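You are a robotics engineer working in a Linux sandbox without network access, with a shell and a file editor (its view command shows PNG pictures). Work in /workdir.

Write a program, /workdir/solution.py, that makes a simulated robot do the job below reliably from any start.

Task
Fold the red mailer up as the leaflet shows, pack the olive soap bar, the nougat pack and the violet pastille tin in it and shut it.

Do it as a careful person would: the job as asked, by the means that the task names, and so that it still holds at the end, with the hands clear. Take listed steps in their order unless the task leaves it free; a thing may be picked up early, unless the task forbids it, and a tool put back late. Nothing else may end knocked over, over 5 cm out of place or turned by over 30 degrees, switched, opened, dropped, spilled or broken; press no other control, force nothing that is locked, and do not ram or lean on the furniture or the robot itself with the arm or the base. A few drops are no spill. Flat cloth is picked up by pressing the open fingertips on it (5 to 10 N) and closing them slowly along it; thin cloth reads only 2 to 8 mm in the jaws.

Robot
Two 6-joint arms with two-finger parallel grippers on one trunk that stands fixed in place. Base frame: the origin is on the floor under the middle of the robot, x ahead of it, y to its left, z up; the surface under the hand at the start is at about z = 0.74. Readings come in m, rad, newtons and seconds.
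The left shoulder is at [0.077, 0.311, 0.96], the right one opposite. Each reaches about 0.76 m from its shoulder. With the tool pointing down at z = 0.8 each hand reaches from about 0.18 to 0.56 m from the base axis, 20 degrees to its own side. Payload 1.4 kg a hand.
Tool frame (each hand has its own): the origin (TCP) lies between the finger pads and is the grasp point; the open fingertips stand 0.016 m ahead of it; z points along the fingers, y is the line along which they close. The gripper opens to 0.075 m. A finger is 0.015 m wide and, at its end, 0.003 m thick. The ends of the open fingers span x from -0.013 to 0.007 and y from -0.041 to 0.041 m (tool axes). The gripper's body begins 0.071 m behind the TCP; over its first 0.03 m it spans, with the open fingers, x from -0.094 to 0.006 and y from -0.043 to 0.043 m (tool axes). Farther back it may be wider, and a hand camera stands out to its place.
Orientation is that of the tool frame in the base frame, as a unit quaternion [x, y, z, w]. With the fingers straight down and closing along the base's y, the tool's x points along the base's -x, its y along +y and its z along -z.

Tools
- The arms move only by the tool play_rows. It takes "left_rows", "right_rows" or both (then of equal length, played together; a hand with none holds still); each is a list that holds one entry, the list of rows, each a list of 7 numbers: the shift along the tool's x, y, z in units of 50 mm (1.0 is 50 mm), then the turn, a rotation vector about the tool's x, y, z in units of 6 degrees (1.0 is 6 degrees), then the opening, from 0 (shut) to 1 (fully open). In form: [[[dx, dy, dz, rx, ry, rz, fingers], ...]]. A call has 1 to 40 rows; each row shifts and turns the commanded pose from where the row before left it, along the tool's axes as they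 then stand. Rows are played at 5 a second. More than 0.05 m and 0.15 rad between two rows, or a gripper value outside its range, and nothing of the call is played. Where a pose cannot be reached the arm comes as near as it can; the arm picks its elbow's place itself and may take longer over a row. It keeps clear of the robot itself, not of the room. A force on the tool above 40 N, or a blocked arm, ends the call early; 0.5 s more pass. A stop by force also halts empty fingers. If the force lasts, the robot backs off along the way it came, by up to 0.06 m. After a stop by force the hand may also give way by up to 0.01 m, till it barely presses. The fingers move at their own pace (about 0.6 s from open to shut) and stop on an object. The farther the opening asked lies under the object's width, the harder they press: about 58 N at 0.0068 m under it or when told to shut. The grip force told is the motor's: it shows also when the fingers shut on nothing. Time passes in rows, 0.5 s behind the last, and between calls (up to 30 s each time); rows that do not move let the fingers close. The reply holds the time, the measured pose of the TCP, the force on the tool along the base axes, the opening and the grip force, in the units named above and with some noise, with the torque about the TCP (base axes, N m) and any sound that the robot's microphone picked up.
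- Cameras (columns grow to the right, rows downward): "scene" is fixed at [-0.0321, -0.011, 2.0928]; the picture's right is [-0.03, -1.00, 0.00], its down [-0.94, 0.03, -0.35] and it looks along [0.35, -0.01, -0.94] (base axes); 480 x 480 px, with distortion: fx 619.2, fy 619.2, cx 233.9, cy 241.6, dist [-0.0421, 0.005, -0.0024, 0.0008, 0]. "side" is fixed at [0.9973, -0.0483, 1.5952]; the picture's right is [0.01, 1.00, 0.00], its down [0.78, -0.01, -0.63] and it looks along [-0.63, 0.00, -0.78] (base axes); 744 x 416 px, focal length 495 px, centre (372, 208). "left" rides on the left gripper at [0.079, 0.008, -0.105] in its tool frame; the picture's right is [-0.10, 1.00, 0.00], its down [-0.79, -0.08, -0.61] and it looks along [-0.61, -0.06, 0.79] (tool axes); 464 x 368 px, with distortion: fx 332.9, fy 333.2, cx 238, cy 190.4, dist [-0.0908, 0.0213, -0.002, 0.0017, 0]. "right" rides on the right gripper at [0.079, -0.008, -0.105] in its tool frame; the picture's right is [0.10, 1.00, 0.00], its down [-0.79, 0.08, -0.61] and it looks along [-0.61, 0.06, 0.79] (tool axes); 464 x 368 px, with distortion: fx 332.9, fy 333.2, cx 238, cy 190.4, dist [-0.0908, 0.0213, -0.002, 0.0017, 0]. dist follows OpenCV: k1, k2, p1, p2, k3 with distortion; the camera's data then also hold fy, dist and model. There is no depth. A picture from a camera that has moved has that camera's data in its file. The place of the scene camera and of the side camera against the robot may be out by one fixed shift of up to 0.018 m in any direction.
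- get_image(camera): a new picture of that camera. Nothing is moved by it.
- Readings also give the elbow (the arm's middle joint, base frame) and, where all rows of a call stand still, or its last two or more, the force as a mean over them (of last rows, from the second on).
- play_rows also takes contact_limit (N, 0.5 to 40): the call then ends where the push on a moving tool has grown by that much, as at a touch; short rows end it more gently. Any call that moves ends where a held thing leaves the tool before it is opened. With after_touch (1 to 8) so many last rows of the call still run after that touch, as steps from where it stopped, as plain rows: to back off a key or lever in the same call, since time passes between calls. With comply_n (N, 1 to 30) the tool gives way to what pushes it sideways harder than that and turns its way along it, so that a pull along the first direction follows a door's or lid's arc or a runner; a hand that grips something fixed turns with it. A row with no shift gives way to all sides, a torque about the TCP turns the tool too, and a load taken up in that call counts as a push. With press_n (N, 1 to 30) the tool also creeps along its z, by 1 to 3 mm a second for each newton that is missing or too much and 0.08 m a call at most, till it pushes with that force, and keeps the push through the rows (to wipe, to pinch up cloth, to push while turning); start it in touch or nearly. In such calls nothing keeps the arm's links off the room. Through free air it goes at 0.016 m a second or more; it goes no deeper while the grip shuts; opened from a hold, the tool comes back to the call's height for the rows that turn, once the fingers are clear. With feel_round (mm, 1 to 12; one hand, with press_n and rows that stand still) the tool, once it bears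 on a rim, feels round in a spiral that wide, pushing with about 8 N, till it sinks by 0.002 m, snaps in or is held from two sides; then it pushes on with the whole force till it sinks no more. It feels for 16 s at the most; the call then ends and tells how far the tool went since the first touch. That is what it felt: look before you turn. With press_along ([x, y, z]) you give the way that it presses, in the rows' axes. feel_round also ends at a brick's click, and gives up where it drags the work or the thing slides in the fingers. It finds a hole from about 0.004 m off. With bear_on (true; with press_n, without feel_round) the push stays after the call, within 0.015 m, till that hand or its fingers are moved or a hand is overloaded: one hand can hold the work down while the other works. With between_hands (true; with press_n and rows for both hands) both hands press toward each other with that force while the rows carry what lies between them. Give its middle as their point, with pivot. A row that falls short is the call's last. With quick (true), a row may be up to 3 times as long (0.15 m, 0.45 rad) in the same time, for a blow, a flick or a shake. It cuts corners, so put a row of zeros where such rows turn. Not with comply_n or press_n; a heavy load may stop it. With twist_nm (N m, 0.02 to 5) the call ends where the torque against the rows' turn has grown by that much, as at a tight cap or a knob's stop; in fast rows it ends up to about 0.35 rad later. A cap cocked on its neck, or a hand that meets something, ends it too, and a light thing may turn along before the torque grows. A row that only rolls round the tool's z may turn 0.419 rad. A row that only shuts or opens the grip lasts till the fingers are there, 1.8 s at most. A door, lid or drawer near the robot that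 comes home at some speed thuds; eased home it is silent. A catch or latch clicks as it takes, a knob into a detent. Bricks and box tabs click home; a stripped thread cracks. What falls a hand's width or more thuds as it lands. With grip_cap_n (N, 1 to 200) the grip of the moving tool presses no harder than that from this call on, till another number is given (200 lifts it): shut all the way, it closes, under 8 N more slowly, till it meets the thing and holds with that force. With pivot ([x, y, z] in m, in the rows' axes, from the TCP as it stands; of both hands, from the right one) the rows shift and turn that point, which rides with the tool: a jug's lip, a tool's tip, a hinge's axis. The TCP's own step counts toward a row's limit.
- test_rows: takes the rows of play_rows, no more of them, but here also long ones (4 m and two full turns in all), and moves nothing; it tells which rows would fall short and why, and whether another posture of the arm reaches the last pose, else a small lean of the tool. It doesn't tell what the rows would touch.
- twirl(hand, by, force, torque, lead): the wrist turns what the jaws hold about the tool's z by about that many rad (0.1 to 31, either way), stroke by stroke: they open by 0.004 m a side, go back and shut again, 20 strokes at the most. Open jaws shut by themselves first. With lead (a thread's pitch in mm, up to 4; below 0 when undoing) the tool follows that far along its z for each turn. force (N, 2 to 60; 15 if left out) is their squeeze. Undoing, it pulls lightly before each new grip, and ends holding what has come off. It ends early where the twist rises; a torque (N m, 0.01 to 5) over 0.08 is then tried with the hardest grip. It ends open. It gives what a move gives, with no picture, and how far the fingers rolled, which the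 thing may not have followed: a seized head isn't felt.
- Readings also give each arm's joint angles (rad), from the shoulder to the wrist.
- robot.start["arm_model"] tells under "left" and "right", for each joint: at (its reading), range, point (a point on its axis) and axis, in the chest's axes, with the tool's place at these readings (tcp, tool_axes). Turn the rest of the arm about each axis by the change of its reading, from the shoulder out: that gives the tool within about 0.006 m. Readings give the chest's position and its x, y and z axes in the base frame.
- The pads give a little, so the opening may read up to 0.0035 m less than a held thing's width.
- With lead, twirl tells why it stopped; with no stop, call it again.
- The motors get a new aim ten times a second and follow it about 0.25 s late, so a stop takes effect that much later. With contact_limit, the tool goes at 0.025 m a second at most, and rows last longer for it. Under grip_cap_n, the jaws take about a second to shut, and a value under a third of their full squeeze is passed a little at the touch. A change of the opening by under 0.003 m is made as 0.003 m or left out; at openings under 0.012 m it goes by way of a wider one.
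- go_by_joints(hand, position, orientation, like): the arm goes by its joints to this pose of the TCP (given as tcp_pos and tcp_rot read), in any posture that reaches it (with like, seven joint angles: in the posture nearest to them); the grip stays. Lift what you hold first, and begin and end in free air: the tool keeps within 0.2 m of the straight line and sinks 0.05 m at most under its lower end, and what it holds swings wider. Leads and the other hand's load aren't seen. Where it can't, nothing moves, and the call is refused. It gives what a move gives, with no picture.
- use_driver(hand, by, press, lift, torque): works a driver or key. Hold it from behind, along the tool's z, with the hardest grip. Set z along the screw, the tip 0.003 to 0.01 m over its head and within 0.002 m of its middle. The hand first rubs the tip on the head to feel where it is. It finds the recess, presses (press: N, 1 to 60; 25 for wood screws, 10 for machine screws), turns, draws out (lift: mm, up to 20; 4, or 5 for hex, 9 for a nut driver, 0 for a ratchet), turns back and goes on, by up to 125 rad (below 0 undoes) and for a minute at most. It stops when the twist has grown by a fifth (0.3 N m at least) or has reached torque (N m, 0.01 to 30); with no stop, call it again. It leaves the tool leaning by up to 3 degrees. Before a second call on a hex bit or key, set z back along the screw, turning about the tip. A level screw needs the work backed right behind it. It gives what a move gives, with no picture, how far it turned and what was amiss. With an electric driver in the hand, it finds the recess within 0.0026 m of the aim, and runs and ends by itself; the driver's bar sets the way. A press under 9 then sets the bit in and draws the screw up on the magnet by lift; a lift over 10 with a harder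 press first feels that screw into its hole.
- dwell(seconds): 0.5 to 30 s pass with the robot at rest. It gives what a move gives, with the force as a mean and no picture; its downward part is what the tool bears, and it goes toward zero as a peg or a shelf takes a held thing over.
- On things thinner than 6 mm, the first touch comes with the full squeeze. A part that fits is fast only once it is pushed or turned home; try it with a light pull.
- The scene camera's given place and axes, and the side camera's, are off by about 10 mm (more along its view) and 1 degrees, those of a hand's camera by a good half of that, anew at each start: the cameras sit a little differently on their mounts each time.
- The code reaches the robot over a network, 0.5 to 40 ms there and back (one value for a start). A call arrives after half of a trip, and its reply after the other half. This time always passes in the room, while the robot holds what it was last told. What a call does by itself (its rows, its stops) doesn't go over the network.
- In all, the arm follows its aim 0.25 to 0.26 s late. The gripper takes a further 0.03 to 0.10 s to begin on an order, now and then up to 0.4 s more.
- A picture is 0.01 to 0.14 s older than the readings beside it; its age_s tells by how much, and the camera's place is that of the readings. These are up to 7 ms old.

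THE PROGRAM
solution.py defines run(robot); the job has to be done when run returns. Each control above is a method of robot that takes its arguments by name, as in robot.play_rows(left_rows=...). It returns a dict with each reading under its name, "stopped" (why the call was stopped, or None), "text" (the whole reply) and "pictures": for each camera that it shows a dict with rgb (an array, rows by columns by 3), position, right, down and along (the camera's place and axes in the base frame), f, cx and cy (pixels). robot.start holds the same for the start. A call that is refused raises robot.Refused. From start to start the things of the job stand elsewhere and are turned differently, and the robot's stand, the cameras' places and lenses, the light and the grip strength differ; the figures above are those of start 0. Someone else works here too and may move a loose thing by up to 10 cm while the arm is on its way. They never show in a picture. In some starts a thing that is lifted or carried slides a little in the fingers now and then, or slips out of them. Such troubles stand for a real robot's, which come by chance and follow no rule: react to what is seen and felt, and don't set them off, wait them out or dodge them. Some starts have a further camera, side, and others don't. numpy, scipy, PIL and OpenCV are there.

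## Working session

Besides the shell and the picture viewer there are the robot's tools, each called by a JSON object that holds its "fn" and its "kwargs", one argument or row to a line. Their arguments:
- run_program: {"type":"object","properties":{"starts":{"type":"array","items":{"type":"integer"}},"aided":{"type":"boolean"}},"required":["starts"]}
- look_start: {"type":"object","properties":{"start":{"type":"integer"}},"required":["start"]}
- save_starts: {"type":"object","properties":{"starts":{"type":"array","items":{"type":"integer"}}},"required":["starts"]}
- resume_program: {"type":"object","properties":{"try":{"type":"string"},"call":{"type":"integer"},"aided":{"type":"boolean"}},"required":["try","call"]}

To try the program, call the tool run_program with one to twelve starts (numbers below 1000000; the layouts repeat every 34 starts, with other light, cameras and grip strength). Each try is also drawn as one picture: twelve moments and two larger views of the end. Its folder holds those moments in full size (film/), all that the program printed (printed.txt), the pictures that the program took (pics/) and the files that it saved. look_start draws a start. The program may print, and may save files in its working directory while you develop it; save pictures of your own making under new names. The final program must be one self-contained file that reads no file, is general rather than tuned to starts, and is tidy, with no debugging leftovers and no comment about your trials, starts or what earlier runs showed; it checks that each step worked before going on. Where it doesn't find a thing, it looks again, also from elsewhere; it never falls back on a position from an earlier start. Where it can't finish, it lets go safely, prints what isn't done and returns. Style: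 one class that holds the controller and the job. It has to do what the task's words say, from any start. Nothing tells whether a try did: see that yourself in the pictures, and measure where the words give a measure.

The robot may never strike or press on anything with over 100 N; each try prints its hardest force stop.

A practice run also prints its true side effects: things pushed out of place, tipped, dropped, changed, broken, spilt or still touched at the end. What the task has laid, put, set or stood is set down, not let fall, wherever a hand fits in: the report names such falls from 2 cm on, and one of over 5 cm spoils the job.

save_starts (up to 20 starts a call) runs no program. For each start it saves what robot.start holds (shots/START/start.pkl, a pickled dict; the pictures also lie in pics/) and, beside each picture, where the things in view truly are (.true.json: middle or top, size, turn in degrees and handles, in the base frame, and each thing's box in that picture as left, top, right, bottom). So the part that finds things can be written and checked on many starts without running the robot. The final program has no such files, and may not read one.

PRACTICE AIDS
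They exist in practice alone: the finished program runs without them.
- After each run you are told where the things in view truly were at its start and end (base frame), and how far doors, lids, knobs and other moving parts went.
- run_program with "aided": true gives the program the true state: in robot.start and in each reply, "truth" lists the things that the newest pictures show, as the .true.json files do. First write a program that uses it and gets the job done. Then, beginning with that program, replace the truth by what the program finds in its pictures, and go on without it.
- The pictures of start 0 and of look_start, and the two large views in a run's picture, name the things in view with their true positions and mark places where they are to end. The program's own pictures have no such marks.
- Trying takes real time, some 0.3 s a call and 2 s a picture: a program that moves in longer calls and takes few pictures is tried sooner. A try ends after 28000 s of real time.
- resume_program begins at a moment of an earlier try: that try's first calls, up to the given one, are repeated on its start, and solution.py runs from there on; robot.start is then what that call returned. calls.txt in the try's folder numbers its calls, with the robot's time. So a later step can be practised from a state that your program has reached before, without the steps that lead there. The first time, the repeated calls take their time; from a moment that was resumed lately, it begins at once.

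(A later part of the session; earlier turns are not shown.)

```bash
cd /workdir && cat src/20_see.py src/22_track.py
```

```text
    # ------------------------------------------------------------------ the mailer's model

    @staticmethod
    def rim_points():
        """For each panel, points along its outline with the way out of the panel at each."""
        rim = {}
        for name, (_, _, _, outline) in PANELS.items():
            sense = np.sign(cv2.contourArea(outline[:, :2].astype('f'), oriented=True))
            points, ways = [], []
            for a, b in zip(outline, np.roll(outline, -1, axis=0)):
                length = np.linalg.norm(b - a)
                count = max(1, int(length / 0.004) - 1)
                points += [a + (b - a) * (i + 1) / (count + 1) for i in range(count)]
                ways += [sense * np.cross(b - a, [0, 0, 1]) / length] * count
            rim[name] = (np.array(points), np.array(ways))
        return rim

    def frames(self, box=None, fold=None):
        """For each panel, the rotation and shift that take points of the flat pattern to where they are.

        The floor's own angle is its tilt about the back crease."""
        box = self.box if box is None else box
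        fold = fold or self.fold
        frames = {}
        for name, (parent, way, crease, _) in PANELS.items():
            if parent is None:
                axes, origin = turn('z', box[2]), np.array([box[0], box[1], TABLE + CARD / 2])
            else:
                axes, origin = frames[parent]
            bend = turn([way[1], -way[0], 0], fold[name])
            frames[name] = (axes @ bend, origin + axes @ (crease * (way - bend @ way)))
        return frames

    def at(self, a, b, z):
        """A place of the mailer's frame in the base frame."""
        return np.array([self.box[0], self.box[1], TABLE]) + turn('z', self.box[2]) @ [a, b, z]

    # ------------------------------------------------------------------ pictures

    @staticmethod
    def stated_pose(picture):
        u, _, v = np.linalg.svd(np.array([picture['right'], picture['down'], picture['along']]).T)
        return np.array(picture['position']), u @ v

    def view(self, name, picture):
        """A picture with its camera's true pose and its colours as log ratios, which shade hardly changes."""
        light = cv2.GaussianBlur(picture['rgb'].astype('f'), (0, 0), 0.6) + 4
        red_green, green_blue = np.log(light[..., 0] / light[..., 1]), np.log(light[..., 1] / light[..., 2])
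        wood = (red_green > 0.08) & (red_green < 0.5) & (green_blue > np.maximum(0.24, red_green - 0.03))
        colour, glaring = np.dstack([red_green, green_blue, np.log(light[..., 1])]), light[..., :2] > 250
        pink = (red_green > 0.36) & (green_blue > -0.05) & (light[..., 0] > 190)
        view = dict(picture, name=name, light=light, glaring=glaring, red_green=red_green, ground=wood,
                    red=(pink | (red_green > 0.56) & (green_blue > -0.2)) & (red_green - green_blue > 0.3),
                    joints={hand: self.read_joints(hand) for hand in SIDE}, width={hand: self.width(hand) for hand in SIDE})
        self.place_camera(view)
        view['hidden'] = self.robot_mask(view)
        xs, ys = np.arange(0.25, 0.6, 0.005), np.arange(-0.3, 0.3, 0.005)
        table = np.stack([self.from_above(view, image, xs, ys) for image in
                          (*np.moveaxis(colour, -1, 0), wood & ~view['hidden'], ~glaring[..., 0])], axis=-1)
        table = table[table[..., 3] > 0.99]
        if len(table) > 300:
            unspoilt = table[table[:, 4] > 0.99] if table[:, 4].sum() > 50 else table
            self.wood[name] = np.r_[np.median(unspoilt[:, 0]), np.median(table[:, 1:3], axis=0)]
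        view['colour'] = colour - self.wood[name]
        return view

    def robot_mask(self, view):
        """Where in a view the robot may be in the way."""
        mask = np.zeros(view['red'].shape, 'u1')
        cube = np.array(list(itertools.product((-1, 1), repeat=3)))
        parts = [cube * [0.17, 0.44, 0.03] + [0, 0, 0.845]]
        for hand, joints in view['joints'].items():
            tip, axes = self.true_pose(hand, joints)
            fingers = self.finger_points(view['width'][hand] / JAW)
            pieces = [fingers[fingers[:, 1] * side > 0] for side in (-1, 1)]
            if hand != view['name']:
                pieces += np.split(self.body_points(), [126, 158])
                chain = self.forward(hand, joints + self.offset[hand])[2]
                parts += [np.vstack([a + size * cube, b + size * cube])
                          for a, b, size in zip(chain, chain[1:], (0.045, 0.036, 0.048, 0.038))]
            margin = 0.002 if hand == view['name'] else 0.007
            parts += [(tip + piece @ axes.T + margin * cube[:, None]).reshape(-1, 3) for piece in pieces]
        for points in parts:
            points = points[(points - view['place']) @ view['axes'][:, 2] > 0.03]
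            if len(points) > 2:
                cv2.fillConvexPoly(mask, cv2.convexHull(np.round(self.project(view, points)).astype('i')), 1)
        return mask > 0

    def place_camera(self, view):
        name = view['name']
        tip, tool = self.true_pose(name, view['joints'][name]) if name in SIDE else (np.zeros(3), np.eye(3))
        view['place'], view['axes'] = tip + tool @ self.mount[name][0], tool @ self.mount[name][1]

    def look(self, name):
        return self.view(name, self.take(self.robot.get_image(camera=name))['pictures'][name])

    @staticmethod
    def project(view, points, pose=None):
        """Pixels of points; those behind the camera or far to its side come out well off the picture."""
        place, axes = pose or (view['place'], view['axes'])
        seen = (points - place) @ axes
        depth = np.maximum(seen[..., 2], 0.005)
        x, y = np.clip(seen[..., 0] / depth, -5, 5), np.clip(seen[..., 1] / depth, -5, 5)
        k1, k2, p1, p2, k3 = view.get('dist', np.zeros(5))
        r2 = np.minimum(x * x + y * y, 1.5)
        radial = 1 + r2 * (k1 + r2 * (k2 + r2 * k3))
        x, y = x * radial + 2 * p1 * x * y + p2 * (r2 + 2 * x * x), y * radial + p1 * (r2 + 2 * y * y) + 2 * p2 * x * y
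        return np.stack([view['f'] * x + view['cx'], view.get('fy', view['f']) * y + view['cy']], axis=-1)

    @staticmethod
    def sample(image, pixels):
        return map_coordinates(image.astype('f', copy=False), [pixels[..., 1], pixels[..., 0]], order=1)

    def from_above(self, view, image, xs, ys, height=0.0):
        """An image of the view laid out on a level plane, rows along x and columns along y."""
        x, y = np.meshgrid(xs, ys, indexing='ij')
        return self.sample(image, self.project(view, np.stack([x, y, np.full_like(x, TABLE + height)], axis=-1)))

    def silhouette(self, view, frames):
        """Where the mailer shows in a view, with its panels placed as in frames."""
        outlines = [PANELS[name][3] @ axes.T + origin for name, (axes, origin) in frames.items()]
        mask = np.zeros(view['red'].shape, 'u1')
        if not outlines:
            return mask
        pixels = np.round(self.project(view, np.vstack(outlines)) * 8).astype('i')
        for polygon in np.split(pixels, np.cumsum([len(outline) for outline in outlines])[:-1]):
            cv2.fillPoly(mask, [polygon], 1, shift=3)
        return mask

    def edges(self, view, frames, reach):
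        """Matches the model's outline with the nearest places, within reach pixels, where red gives way to table.

        Gives each match's panel, its point in the flat pattern, the pixel found and the edge's normal there."""
        names, flat, points, out = [], [], [], []
        for index, (name, (axes, origin)) in enumerate(frames.items()):
            rim, ways = self.rim[name]
            face = rim + [0, 0, np.sign((view['place'] - origin) @ axes[:, 2]) * CARD / 2]
            names.append(np.full(len(rim), index))
            flat.append(face)
            points.append(face @ axes.T + origin)
            out.append(np.stack([ways @ axes.T, np.cross(ways, [0, 0, 1]) @ axes.T], axis=1))
        names, flat, points, out = map(np.concatenate, (names, flat, points, out))
        pixels = self.project(view, points)
        across, along = (self.project(view, points + 0.001 * out[:, i]) - pixels for i in (0, 1))
        normal = along[:, ::-1] * [1, -1] / (np.linalg.norm(along, axis=1)[:, None] + 1e-9)
        normal *= np.sign((normal * across).sum(axis=1))[:, None]
        mask = self.silhouette(view, frames)
        keep = ((pixels > 3) & (pixels < np.array(mask.shape[::-1]) - 4)).all(axis=1)
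        keep &= (self.sample(mask, pixels + 3 * normal) < 0.3) & (self.sample(mask, pixels - 3 * normal) > 0.7)
        names, flat, pixels, normal = names[keep], flat[keep], pixels[keep], normal[keep]
        steps = np.arange(-reach - 4, reach + 4.1, 0.5)
        ray = pixels[:, None] + steps[None, :, None] * normal[:, None]
        shade, red, ground = (self.sample(view[key], ray) for key in ('red_green', 'red', 'ground'))
        drop = shade[:, 6:-10] - shade[:, 10:-6]
        score = drop * (red[:, 3:-13] > 0.5) * (red[:, 13:-3] < 0.5) * (np.maximum(ground[:, 12:-4], ground[:, 16:]) > 0.5)
        steps = steps[8:-8]
        best = np.clip((score * (1 - 0.3 * np.abs(steps) / reach)).argmax(axis=1), 1, len(steps) - 2)
        each = np.arange(len(best))
        low, peak, high = (drop[each, best + i] for i in (-1, 0, 1))
        distance = steps[best] + 0.5 * np.clip((low - high) / np.minimum(2 * (low - 2 * peak + high), -1e-6), -1, 1)
        good = score[each, best] > 0.15
        return names[good], flat[good], (pixels + distance[:, None] * normal)[good], normal[good]

    def misfit(self, view, frames, matches, pose=None):
        """How many pixels each matched point of the model lies from its edge."""
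        names, flat, pixels, normal = matches
        axes, origin = (np.array(part)[names] for part in zip(*frames.values()))
        points = np.einsum('nij,nj->ni', axes, flat) + origin
        return ((self.project(view, points, pose) - pixels) * normal).sum(axis=1)

    def find_blank(self, views):
        """Place and heading of the flat blank from scratch, and the share of it that shows red there."""
        cell, half = 0.004, 70
        xs, ys = np.arange(-0.1, 1.1, cell), np.arange(-0.8, 0.8, cell)
        evidence = np.mean([self.from_above(view, view['red'].astype('f') - view['ground'], xs, ys, CARD)
                            for view in views], axis=0).astype('f')
        best = (-np.inf, None)
        for heading in range(-180, 180, 4):
            shape = np.zeros((2 * half + 1,) * 2, 'u1')
            for _, _, _, outline in PANELS.values():
                corners = (outline @ turn('z', heading).T)[:, 1::-1] / cell + half
                cv2.fillPoly(shape, [np.round(corners).astype('i')], 1)
            pattern = 2 * shape.astype('f') - cv2.dilate(shape, np.ones((13, 13), 'u1'))
            _, score, _, (j, i) = cv2.minMaxLoc(cv2.matchTemplate(evidence, pattern, cv2.TM_CCORR))
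            if score > best[0]:
                best = (score, np.array([xs[i + half], ys[j + half], heading]),
                        evidence[i:i + 2 * half + 1, j:j + 2 * half + 1][shape > 0].mean())
        return best[1:]

    def fit_camera(self, view, reaches, slack):
        """Moves a view's camera, by about slack (m, rad), till the model fits; gives the fit's information matrix."""
        frames = self.frames()
        start = (view['place'], view['axes'])
        slack = np.repeat(slack, 3)
        change = np.zeros(6)

        def moved(change):
            return start[0] + change[:3], spin(change[3:]) @ start[1]

        for reach in reaches:
            matches = self.edges(view, frames, reach)
            noise = reach / 5
            change = least_squares(
                lambda x: np.r_[self.robust(self.misfit(view, frames, matches, moved(x)) / noise), x / slack],
                change, x_scale=slack).x
            view['place'], view['axes'] = moved(change)
        error = self.misfit(view, frames, matches)
        slope = np.array([self.misfit(view, frames, matches, moved(change + 1e-6 * unit)) - error
                          for unit in np.eye(6)]) / 1e-6
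        close = np.abs(error) < 1
        view['matched'], view['missed'] = close.sum(), (~close).sum()
        return slope[:, close] @ slope[:, close].T / 0.7 ** 2

    @staticmethod
    def robust(error):
        """Residuals whose squares grow only slowly for outliers."""
        return np.sign(error) * np.sqrt(np.log1p(error ** 2))


    # ------------------------------------------------------------------ following the mailer

    def locked_creases(self):
        """The creases that the walls whose tabs have clicked home keep square."""
        parts = ('outer', 'top', 'inner', 'front ear', 'back ear')
        return {f'{side} {part}': 90.0 for side in SIDE if self.latched[side] for part in parts}

    def overlap(self, views, box, fold):
        """The area (m^2, all views together) that is red inside the model's silhouette, less the area that isn't."""
        frames = self.frames(box, fold)
        return sum(float(cv2.sumElems(view['evidence'] * self.silhouette(view, frames))[0]) for view in views)

    def scan_creases(self, views, panels, expected):
        """Tries each of these creases at all angles; where the views can't tell, it stays as expected.

        The silhouette tells, and so does a panel's pale cut edge. Where the floor is tilted, the back wall lies flat."""
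        def merit(fold, panel):
            axes, origin = self.frames(fold=fold)[panel]
            rim = self.rim[panel][0] @ axes.T + origin
            cut = sum(self.sample(view['cut'], self.project(view, rim)).sum() for view in views)
            return self.overlap(views, self.box, fold) + 3e-5 * cut - 1.2e-4 * min(abs(fold[panel] - expected[panel]) / 30, 1)

        for panel in panels:
            angles = np.r_[expected[panel], self.fold[panel], np.arange(-10 * (panel != 'floor'), self.most(panel) + 1, 5.0)]
            folds = [{**self.fold, panel: angle, **({'back': angle} if panel == 'floor' and angle else {})} for angle in angles]
            self.fold = max(folds, key=lambda fold: merit(fold, panel))

    @staticmethod
    def most(panel):
        """The largest angle that a crease is looked for at."""
        return 90 if panel in ('floor', 'front', 'back') or 'outer' in panel else 95 if panel == 'lid' else 135

    def scan_table(self, views, turned=48):
        """Looks for the mailer, folded as it is thought to be, round where it is thought to be and turned by so much."""
        view, half = views[0], 70
        centre = self.project(view, self.at(0, 0, 0.03))
        per_metre = np.array([self.project(view, self.at(0, 0, 0.03) + step) - centre for step in np.eye(3)[:2] / 100]) * 100
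        padded = cv2.copyMakeBorder(view['evidence'], half, half, half, half, cv2.BORDER_CONSTANT, value=0)
        boxes = [self.box]
        for heading in self.box[2] + np.arange(-turned, turned + 1, 6):
            shape = self.silhouette(view, self.frames([*self.box[:2], heading])).astype('f')
            pixel = cv2.minMaxLoc(cv2.matchTemplate(padded, shape, cv2.TM_CCORR))[3]
            boxes.append(np.r_[self.box[:2] + np.linalg.solve(per_metre.T, np.array(pixel) - half), heading])
        self.box = max(boxes, key=lambda box: self.overlap(views, box, self.fold) + 3e-4 * (box is boxes[0]))

    def fit_edges(self, views, doubtful):
        """Fits the mailer's pose and all its creases to the edges of the red, each as freely as it is in doubt."""
        panels = [panel for panel in PANELS if panel != 'floor' and panel not in self.locked_creases()]
        most = [self.most(panel) for panel in panels]
        start = np.r_[self.box, [self.fold[panel] for panel in panels]]
        slack = np.r_[0.006, 0.006, 3, [8 if panel in doubtful else 3 if abs(self.fold[panel]) > 15 else 1 for panel in panels]]

        def frames(state):
            return self.frames(state[:3], {**self.fold, **dict(zip(panels, np.minimum(state[3:], most)))})

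        def errors(state):
            placed = frames(state)
            return np.concatenate([self.robust(self.misfit(view, placed, found) / noise) / 2
                                   for view, found, noise in matches] + [(state - start) / slack])

        state = start
        for reach in (7, 4, 2.5):
            matches = [(view, self.edges(view, frames(state), reach * view['zoom']), reach * view['zoom'] / 4)
                       for view in views]
            state = least_squares(errors, state, x_scale=slack, max_nfev=8).x
        self.box = np.r_[state[:2], wrap(state[2])]
        self.fold.update(zip(panels, np.minimum(state[3:], most)))

    def weigh(self, view):
        """Adds to a view what each pixel says for the mailer being there, and where thin pale lines cross the red."""
        pixel = np.linalg.norm(self.at(0, 0, 0.03) - view['place']) / view['f']
        zoom = max(1, 0.0015 / pixel)
        thin, wide = (np.ones((2 * int(1.5 * zoom) + more,) * 2, 'u1') for more in (1, 3))
        closed = cv2.morphologyEx((view['red'] | view['hidden']).astype('u1'), cv2.MORPH_CLOSE, wide)
        outside = ~binary_fill_holes(closed)
        well_in, well_out = (cv2.erode(part.astype('u1'), thin) for part in (~outside, outside))
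        evidence = view['red'] * well_in - (0.5 + 0.5 * view['ground']) * well_out
        cut = (cv2.morphologyEx(view['red_green'], cv2.MORPH_BLACKHAT, wide) > 0.2) & ~outside & ~view['hidden']
        view.update(zoom=zoom, evidence=(evidence * pixel ** 2).astype('f'), ground=closed == 0,
                    cut=cv2.blur(cv2.dilate(cut.astype('f'), thin), wide.shape))

    def fit_mailer(self, views, doubtful):
        """Fits the model to the views from where it is thought to be, then from wider searches till it agrees with them."""
        for view in views:
            self.weigh(view)
        locked = self.locked_creases()
        box, expected, fits = self.box, {**self.fold, **locked}, []
        doubtful = [panel for panel in doubtful if panel not in locked]
        for turned in (0, 48, 180):
            self.box, self.fold = box, dict(expected)
            if turned:
                self.scan_table(views, turned)
            self.scan_creases(views, doubtful, expected)
            self.scan_table(views)
            self.scan_creases(views, doubtful, expected)
            self.fit_edges(views, doubtful)
            fits.append((self.overlap(views, self.box, self.fold) - 2e-6 * turned, self.box, self.fold))
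            _, self.box, self.fold = max(fits, key=lambda fit: fit[0])
            agreement = self.agreement(views)
            if agreement > 0.93 and (turned or not doubtful):
                return
        if agreement < 0.7:
            self.box, self.fold = box, expected
            raise Hindered('the mailer does not look as it should')

    def agreement(self, views):
        """One where the views show red all over the model's silhouette, zero where they do so on half of it."""
        covered = np.concatenate([view['evidence'][self.silhouette(view, self.frames()) > 0] for view in views])
        return covered.sum() / (np.abs(covered).sum() + 1e-4)

    def track(self, *doubtful, hand=None):
        """Looks where the mailer is and how it is folded; the creases named may be far from what was expected."""
        self.fit_mailer([self.look(name) for name in self.fixed + [hand] * bool(hand)], doubtful)

    def inspect(self, hands, place, yaws, slope, *doubtful):
        """As track, with a close look by each of these hands, which then stand clear; gives what they saw.

        The place (a, b, z) to look at and the yaws to look along are given for the left hand."""
        views = []
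        for hand in hands:
            s = SIDE[hand]
            views.append(self.gaze(hand, self.at(*np.multiply(place, [1, s, 1])), [0.26, 0.3],
                                   self.box[2] + s * np.array(yaws), slope))
            self.park(hand)
        views = list(filter(None, views))
        self.fit_mailer([self.look(name) for name in self.fixed] + views, doubtful)
        return views
```

```bash
cd /workdir && cat src/40_fold.py src/42_plan.py
```

```text
    # ------------------------------------------------------------------ strokes

    def crease(self, panel, angle):
        """A panel's rotation and shift, as frames gives them, were it folded to this angle."""
        return self.frames(fold={**self.fold, panel: angle})[panel]

    @staticmethod
    def between(keys, steps):
        """Values from key to key, no step in any column larger than the one given for it."""
        keys = np.array(keys, float)
        values = [keys[0]] if len(keys) == 1 else []
        for key, following in zip(keys, keys[1:]):
            count = int(np.ceil((np.abs(following - key) / steps).max() - 1e-6))
            values += list(np.linspace(key, following, max(count, 1) + 1)[1:])
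        return values

    def stroke(self, panel, edge, yaw, *keys, lift=0.0):
        """Poses in which the pad of the outer finger takes a panel round by a point (a, b) of its edge.

        The tool's yaw is about the one given. Each key gives: the panel's angle, how far the fingertip's leading
        corner reaches past the edge, the push toward the crease, the jaws' opening, and the tool's skew against
        the edge, its pitch, and its roll toward the crease."""
        inward = -PANELS[panel][1]
        sense = inward @ turn('z', yaw)[:, 1]
        path = []
        for angle, bite, push, opening, skew, pitch, roll in self.between(keys, [4, 0.005, 3, 0.15, 7.5, 7.5, 7.5]):
            frame, origin = self.crease(panel, angle)
            axes = self.aim(yaw + sense * skew, pitch, sense * roll)
            corner = origin + frame @ [*edge, 0] + bite * self.aim(yaw, 0, sense * roll)[:, 2]
            across = axes[:, 1] * np.sign(axes[:, 1] @ frame @ (inward + UP))
            path.append((corner + 0.01 * axes[:, 0] + opening * JAW / 2 * across, axes, opening,
                         frame @ (push * inward + lift * UP)))
        return path

    def touch(self, panel, fold, spot, axes, opening=0.0, finger=0):
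        """The pose in which the fingers touch a panel from outside at a spot (a, b), with the creases as in fold.

        With open jaws, finger is the side (tool y) of the one that touches."""
        fold = {**self.fold, **fold}
        family = [panel]
        for name, (parent, *_) in PANELS.items():
            if parent in family and abs(fold[name]) < 15:
                family.append(name)
        outlines = [PANELS[name][3][:, :2].astype('f') for name in family]
        frame, origin = self.frames(fold=fold)[panel]
        points = self.finger_points(0.0)
        points = points[points[:, 1] * finger >= 0] @ axes.T @ frame + [*spot, 0]
        depth = next((point[2] for point in points[np.argsort(-points[:, 2])] if any(
            cv2.pointPolygonTest(outline, point[:2].tolist(), True) > -0.001 for outline in outlines)), 0.0)
        return origin + frame @ [*spot, -depth - CARD / 2] - finger * opening * JAW / 2 * axes[:, 1], axes, opening

    def shove(self, panel, *keys):
        """Poses in which the shut fingers push a panel round from outside.

        Each key gives: the panel's angle, the spot (a, b) of the pattern that the tips are at, and the tool's yaw,
        pitch and roll."""
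        return [self.touch(panel, {panel: angle}, (a, b), self.aim(*lean))
                for angle, a, b, *lean in self.between(keys, [4, 0.012, 0.012, 7, 7, 7])]

    def roll_over(self, side, *keys):
        """Poses in which the inner finger takes a standing side wall's inner half over and down into the box.

        Each key gives: that half's angle from upright, the finger's distance from its crease, the jaws' opening,
        the tool's roll toward the box and the finger's push."""
        s = SIDE[side]
        path = []
        for angle, reach, opening, roll, push in self.between(keys, [6, 0.006, 0.12, 6, 2]):
            fold = {f'{side} outer': 91, f'{side} top': min(angle, 90), f'{side} inner': max(angle - 90, 0)}
            pose = self.touch(f'{side} inner', fold, (0.0, s * (0.163 + reach)), self.aim(0, 33, -s * roll), opening, -s)
            path.append((*pose, push * self.frames(fold={**self.fold, **fold})[f'{side} inner'][0][:, 2]))
        return path

    def come_to(self, hand, pose, approach, within):
        """Brings a hand to a pose close to the mailer while nothing holds that, and sees that it is still there."""
        self.travel(hand, pose, approach)
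        self.settle(hand, within)
        box, fold = self.box, dict(self.fold)
        self.track()
        if np.linalg.norm(self.box[:2] - box[:2]) > 0.01 or abs(wrap(self.box[2] - box[2])) > 5:
            raise Hindered('the mailer is no longer where it was')
        self.box, self.fold = box, fold

    def pin(self, hand, panel, a, b, axes, opening=0.0, force=16.0):
        """Presses a panel flat with the fingertips."""
        frame, origin = self.frames()[panel]
        self.come_to(hand, (origin + frame @ [a, b, 0.014], axes, opening), -0.025 * UP, 0.003)
        self.move(hand, (self.at(a, b, CARD),), (None, None, None, -force * UP), step=0.006)

    def get_under(self, hand, panel, edge, yaw, push=5.5):
        """Gets a finger under the edge of a flat panel while the other hand pins the blank.

        The fingertip rocks on the table: one corner lifts the edge by friction, then the other turns in under it.
        Gives the last key of that stroke."""
        holder = OTHER[hand]
        way, crease = PANELS[panel][1:3]
        inward = turn('z', self.box[2]) @ -way
        per_mm = np.degrees(0.001 / (way[:2] @ edge - crease))
        keys = [(0, 0.0015, push, 0.55, 18, -12, 12), (8 * per_mm, 0, push, 0.55, 18, 14, 12),
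                (8 * per_mm, 0, push, 0.55, -10, 20, 25), (20 * per_mm, 0, 3, 0.5, -4, 36, 36)]
        tip, axes, opening, _ = self.stroke(panel, edge, yaw, keys[0])[0]
        self.travel(hand, (tip + 0.008 * (UP - inward), axes, opening), -0.03 * UP)
        self.settle(hand)
        self.move(hand, (tip - 0.008 * inward, None, None, -5 * UP), (tip, None, None, 2 * inward - 5 * UP), step=0.004)
        pressing = self.goal[holder][3][2] * UP
        self.play({hand: self.line(hand, [(None, None, None, push * inward - 4 * UP)]),
                   holder: self.line(holder, [(None, None, None, pressing - push / 3 * inward)])})
        if (tip - self.pose(hand)[0]) @ inward > 0.004:
            self.move(hand, (None, None, None, (push + 2) * inward - 3 * UP))
        path = self.stroke(panel, edge, yaw, *keys)
        downs = np.interp(np.arange(len(path)), [-1, 3, 7, len(path) - 1], [4, 2, 1, 0])
        self.play({hand: [(*pose[:3], pose[3] - down * UP) for pose, down in zip(path, downs)]})
        return keys[-1]

    def carry(self, hand, panel, *keys):
        """Poses in which a hand that pinches a panel moves the mailer.

        Each key gives: the mailer's pose, the floor's tilt, the panel's angle and the push down on the table."""
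        frame, origin = self.frames()[panel]
        tip, axes, opening, force = self.goal[hand]
        tip, axes = frame.T @ (tip - origin), frame.T @ axes
        start = (*self.box, self.fold['floor'], self.fold[panel], -force[2])
        path = []
        for *box, self.fold['floor'], self.fold[panel], press in self.between([start, *keys], [0.012, 0.012, 4, 4, 4, 2]):
            self.box = np.array(box)
            frame, origin = self.frames()[panel]
            path.append((origin + frame @ tip, frame @ axes, opening, -press * UP))
        return path

    def pinch_pose(self, box, side, b, pitch):
        """The pose of jaws round the front wall, with their camera to one side and b off the middle toward it."""
        frame, origin = self.frames(box)['front']
        return origin + frame @ [-0.092, side * b, 0], frame @ turn('y', -90) @ self.lean(-90 * side, pitch)

    def pinch(self, hand, *grip):
        """Pinches the raised front wall from its free edge."""
        tip, axes = self.pinch_pose(self.box, *grip)
        out = -self.frames()['front'][0][:, 0]
        self.come_to(hand, (tip + 0.04 * out, axes, 0.4), -0.02 * out, 0.002)
        self.move(hand, (tip,), (None, None, 0.0), (None,))
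        if not 0.001 < self.width(hand) < 0.008:
            raise Hindered('the front wall is not in the jaws')

    def grip_lasts(self, hand, grip, boxes, space):
        """Through how many of these poses a hand can take the mailer in one grip; the fraction tells how easily."""
        tip, axes = self.pinch_pose(np.zeros(3), *grip)
        card = KDTree(self.card_points(np.zeros(3)))
        ease = np.minimum.accumulate(np.min(
            [self.ease_at(hand, boxes, tip + up * UP, axes, space, card)[0] for up in (0, 0.06)], axis=0))
        return (ease > 0.03).sum() + min(ease[ease > 0.03].min(initial=1), 0.5)

    def slide(self, to):
        """Brings the mailer to a pose by its front wall, in as many grips as the arms' reach demands."""
        for _ in range(4):
            if np.linalg.norm(to[:2] - self.box[:2]) < 0.012 and abs(to[2] - self.box[2]) < 5:
                return
            boxes, space = np.linspace(self.box, to, 13), self.free_space(self.clutter())
            lasts, hand, grip = max((self.grip_lasts(hand, grip, boxes, space), hand, grip) for hand in SIDE
                                    for grip in itertools.product((1, -1), (0.045, 0), (10, 25, 40)))
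            if lasts < 3:
                break
            self.pinch(hand, *grip)
            self.play({hand: self.carry(hand, 'front', (*boxes[int(lasts) - 1], 0, self.fold['front'], 1))})
            self.let_go(hand)
            self.park(hand)
            self.track()
            if lasts > len(boxes):
                return
        raise Hindered('the mailer is out of reach')

    def hold(self, hand, to, b=0.05, pitch=40.0, force=13.0, front=90.0):
        """Takes the mailer by its front wall, b toward the hand's side, slides it to a pose and presses it down."""
        grip = (SIDE[hand], b, pitch)
        if self.grip_lasts(hand, grip, self.box[None], self.free_space(self.clutter())) < 1:
            self.slide(to)
        self.pinch(hand, *grip)
        self.play({hand: self.carry(hand, 'front', (*to, 0, front, 1), (*to, 0, front, force))})
        self.track()

    def let_go(self, hand, opening=0.4):
        self.move(hand, (None, None, None, FREE), (None, None, opening), (None,), (self.goal[hand][0] + 0.07 * UP,))

    def depth_in_blank(self, points, panels=PANELS):
        """How far inside these panels of the flat blank points (a, b) lie; below zero: how far outside."""
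        cell, half = 0.002, 200
        shape = np.zeros((2 * half + 1,) * 2, 'u1')
        for name in panels:
            cv2.fillPoly(shape, [np.round(PANELS[name][3][:, :2] / cell + half).astype('i')], 1)
        shape = cv2.morphologyEx(shape, cv2.MORPH_CLOSE, np.ones((3, 3), 'u1'))
        depth = distance_transform_edt(shape) - distance_transform_edt(1 - shape)
        return self.sample(depth, np.clip(points / cell + half, 0, 2 * half)) * cell

    def stances(self, hand, nook, boxes, space):
        """The best ways for a fingertip to stand in a nook while the blank goes through these poses.

        Gives for each the tool's axes, and pose by pose the motors' angles and how easily it is taken."""
        tips = boxes * [1, 1, 0] + about(2, np.radians(boxes[:, 2])) @ [nook[0] / 1000, nook[1] / 1000, TABLE]
        leans = np.array(list(itertools.product(SIDE[hand] * np.arange(-120, 61, 20), (0, -12, 12, -24, 24, -34, 34))))
        axes = np.array([self.lean(yaw, 0, roll) for yaw, roll in leans])[:, None]
        room = np.minimum(self.room_on_table(tips).min(axis=0), space(tips + 0.016 * UP) - 0.008)
        ease = np.minimum(self.ease(hand, tips, axes, space), 10 * room)
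        ease[:, 0] = np.minimum(ease[:, 0], self.ease(hand, tips[0] + 0.04 * UP, axes[:, 0], space))
        ease = np.minimum.accumulate(np.minimum(ease, 0.3 - np.abs(leans[:, 1:]) / 200), axis=1)
        best = np.argsort(-(ease > 0.06).sum(axis=1) - np.maximum(ease, 0).mean(axis=1))[:8]
        return axes[best, 0], self.motor_joints(hand, tips, axes[best])[0], ease[best]

    def nook_grip(self, boxes):
        """Through how many of these poses two fingertips can take the blank between them, and their nooks and axes."""
        card, frames = self.card_points(), self.frames()
        space = self.free_space(self.clutter(), card[card[:, 2] > TABLE + 0.02])
        nooks = [nook for nook in NOOKS if frames[nook[3]][0][2, 2] > 0.99]
        stances = {(hand, nook): self.stances(hand, nook, boxes, space) for hand in SIDE for nook in nooks}
        best = (0, 0, None)
        for left, right in itertools.permutations(nooks, 2):
            way = np.degrees(np.arctan2(left[1] - right[1], left[0] - right[0]))
            slant = max(abs(wrap(way - left[2])), abs(wrap(way + 180 - right[2])))
            if slant > 46:
                continue
            axes, joints, ease = zip(stances['left', left], stances['right', right])
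            apart = self.apart({'left': joints[0][:, None], 'right': joints[1]})
            ease = np.minimum.accumulate(np.minimum(np.minimum(ease[0][:, None], ease[1]), 5 * apart), axis=-1)
            lasts = (ease > 0.06).sum(axis=-1)
            scores = lasts * (1 - max(slant - 36, 0) / 25) + 10 * np.where(ease > 0.06, ease, 0.3).min(axis=-1) * (lasts > 0)
            i, j = np.unravel_index(scores.argmax(), scores.shape)
            best = max(best, (scores[i, j], lasts[i, j], {'left': (left, axes[0][i]), 'right': (right, axes[1][j])}),
                       key=lambda choice: choice[0])
        return best[1:]

    def drag(self, boxes, grip):
        """Slides the flat blank through these poses between two fingertips that stand on the table in its nooks."""
        def place(hand, out=0.0):
            (a, b, heading, _), axes = grip[hand]
            return self.at(a / 1000, b / 1000, 0) + out * turn('z', self.box[2] + heading)[:, 0] + 0.0025 * axes[:, 0]

        def push(hand):
            across = place(OTHER[hand]) - place(hand)
            return 3 * across / np.linalg.norm(across) - 3.5 * UP

        for hand in SIDE:
            self.come_to(hand, (place(hand, 0.014) + 0.012 * UP, grip[hand][1], 0.0), -0.03 * UP, 0.002)
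        paths = {hand: self.line(hand, [(place(hand, 0.014),), (None, None, None, -3.5 * UP), (None,),
                                        (place(hand), None, None, push(hand)), (None,)], 0.0061) for hand in SIDE}
        self.play(paths)
        paths = {hand: [path[-1]] for hand, path in paths.items()}
        for self.box in self.between(boxes, [0.008, 0.008, 2.5]):
            for hand, path in paths.items():
                way = place(hand) - path[-1][0]
                path.append((place(hand), grip[hand][1], 0.0, push(hand) + 2.5 * way / (np.linalg.norm(way) + 0.001)))
        self.play(paths)
        self.play({hand: self.line(hand, [(None, None, None, FREE), (place(hand, 0.008) + 0.008 * UP,),
                                          (place(hand, 0.008) + 0.04 * UP,)]) for hand in SIDE})


    # ------------------------------------------------------------------ where the work is done

    def blank_outline(self, box, panels=PANELS):
        return np.vstack([self.rim[name][0][::3] for name in panels]) @ turn('z', box[2]).T + [*box[:2], 0]

    def ease_at(self, hand, boxes, tip, axes, space, card):
        """For the mailer at each of these poses: how easily a hand takes a pose that goes with it, and by which joints."""
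        turns, places = about(2, np.radians(boxes[:, 2])), boxes * [1, 1, 0]
        tip, axes = places + turns @ tip, turns @ axes
        joints = self.motor_joints(hand, tip, axes)[0]
        links = (self.forward(hand, joints + self.offset[hand])[2][:, 2:] - places[:, None]) @ turns
        return np.minimum(self.ease(hand, tip, axes, space), 0.1 + 12 * (card.query(links)[0].min(axis=1) - 0.04)), joints

    def plan_station(self, name, space):
        """The mailer's pose in which the arms most easily reach all that a step asks, with room on the table."""
        headings, sweep, aside, standing, worker, holding, working = STATIONS[name]
        m = -1 if name.startswith('right') else 1
        hands = (OTHER[worker], worker)[::m]
        boxes = np.array(list(itertools.product(np.arange(0.33, 0.49, 0.01), np.arange(-0.13, 0.131, 0.01), headings))) * [1, 1, m]
        card = KDTree(self.card_points(np.zeros(3), {**dict.fromkeys(PANELS, 0), 'back': 85 * standing}))
        margins, joints, footing = [], {}, [(-0.045, 0.09, 0), (-0.045, -0.09, 0)]
        for hand, poses in zip(hands, (holding, working)):
            for pose in np.reshape(poses, (-1, 6)) * [0.001, 0.001 * m, 0.001, m, 1, m]:
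                ease, joints[hand] = self.ease_at(hand, boxes, pose[:3] + TABLE * UP, self.lean(*pose[3:]), space, card)
                margins += [ease, 0.2 + 10 * self.apart(joints)] if len(joints) > 1 and name != 'packing' else [ease]
                footing += [pose[:3]] * int(pose[2] < 0.005)
        outline = np.vstack([PANELS[panel][3] for panel in PANELS if name == 'blank' or 'inner' in panel])
        for points, edges, turns in ((np.array(footing), slice(4), [0]), (outline, slice(2, 4), sweep)):
            for turned in turns:
                placed = points @ about(2, -np.radians(boxes[:, 2] + turned)) + (boxes * [1, 1, 0])[:, None]
                margins.append(0.1 + 15 * self.room_on_table(placed)[edges].min(axis=(0, 2)))
        usual = [0.41, (self.left + self.right) / 2 + aside, boxes[:, 2].mean()]
        return boxes[((np.maximum(0.3 - np.array(margins), 0) ** 3).sum(axis=0) + (boxes - usual) ** 2 @ [0.3, 0.5, 2e-5]).argmin()]

    def way_of_blank(self):
        """Poses by which the flat blank goes to its station, turning about its middle."""
        middle, goal = np.array([0.043, 0, 0]), self.stations['blank']
        start, end = (box[:2] + (turn('z', box[2]) @ middle)[:2] for box in (self.box, goal))
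        turns = self.box[2] + wrap(goal[2] - self.box[2]) * np.linspace(0, 1, 25)
        way = []
        for t, heading in zip(np.linspace(0, 1, 25), turns):
            box = np.r_[start + (end - start) * t - (turn('z', heading) @ middle)[:2], heading]
            _, _, mat, leaflet = np.minimum(self.room_on_table(self.blank_outline(box)).min(axis=1) - 0.015, 0)
            way.append(box + np.array([leaflet, -mat, 0]) * (0 < t < 1))
        return way

    def clear_of_work(self, points, steps):
        """How far points on the table keep from what the mailer, and the fingers at its edges, sweep in these steps."""
        def local(boxes):
            return np.array([(points[..., :2] - box[:2]) @ turn('z', box[2])[:2, :2] for box in boxes])

        way = self.way_of_blank() if 'blank' in steps else [self.box]
        a, b = np.moveaxis(local(self.between([way[-1], *map(self.stations.get, steps)], [0.02, 0.02, 6])), -1, 0)
        gaps = [np.hypot(np.maximum(np.abs(a) - 0.056, 0), np.maximum(np.abs(b) - 0.226, 0))]
        if 'blank' in steps:
            gaps.append(-self.depth_in_blank(local(way)))
        for step, finger in {'blank': (-0.135, 0.03), 'right wall': (0.008, -0.24), 'left wall': (0.008, 0.24)}.items():
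            if step in steps:
                gaps.append(np.linalg.norm(local([self.stations[step]]) - finger, axis=-1) - 0.022)
        return np.vstack(gaps).min(axis=0)
```

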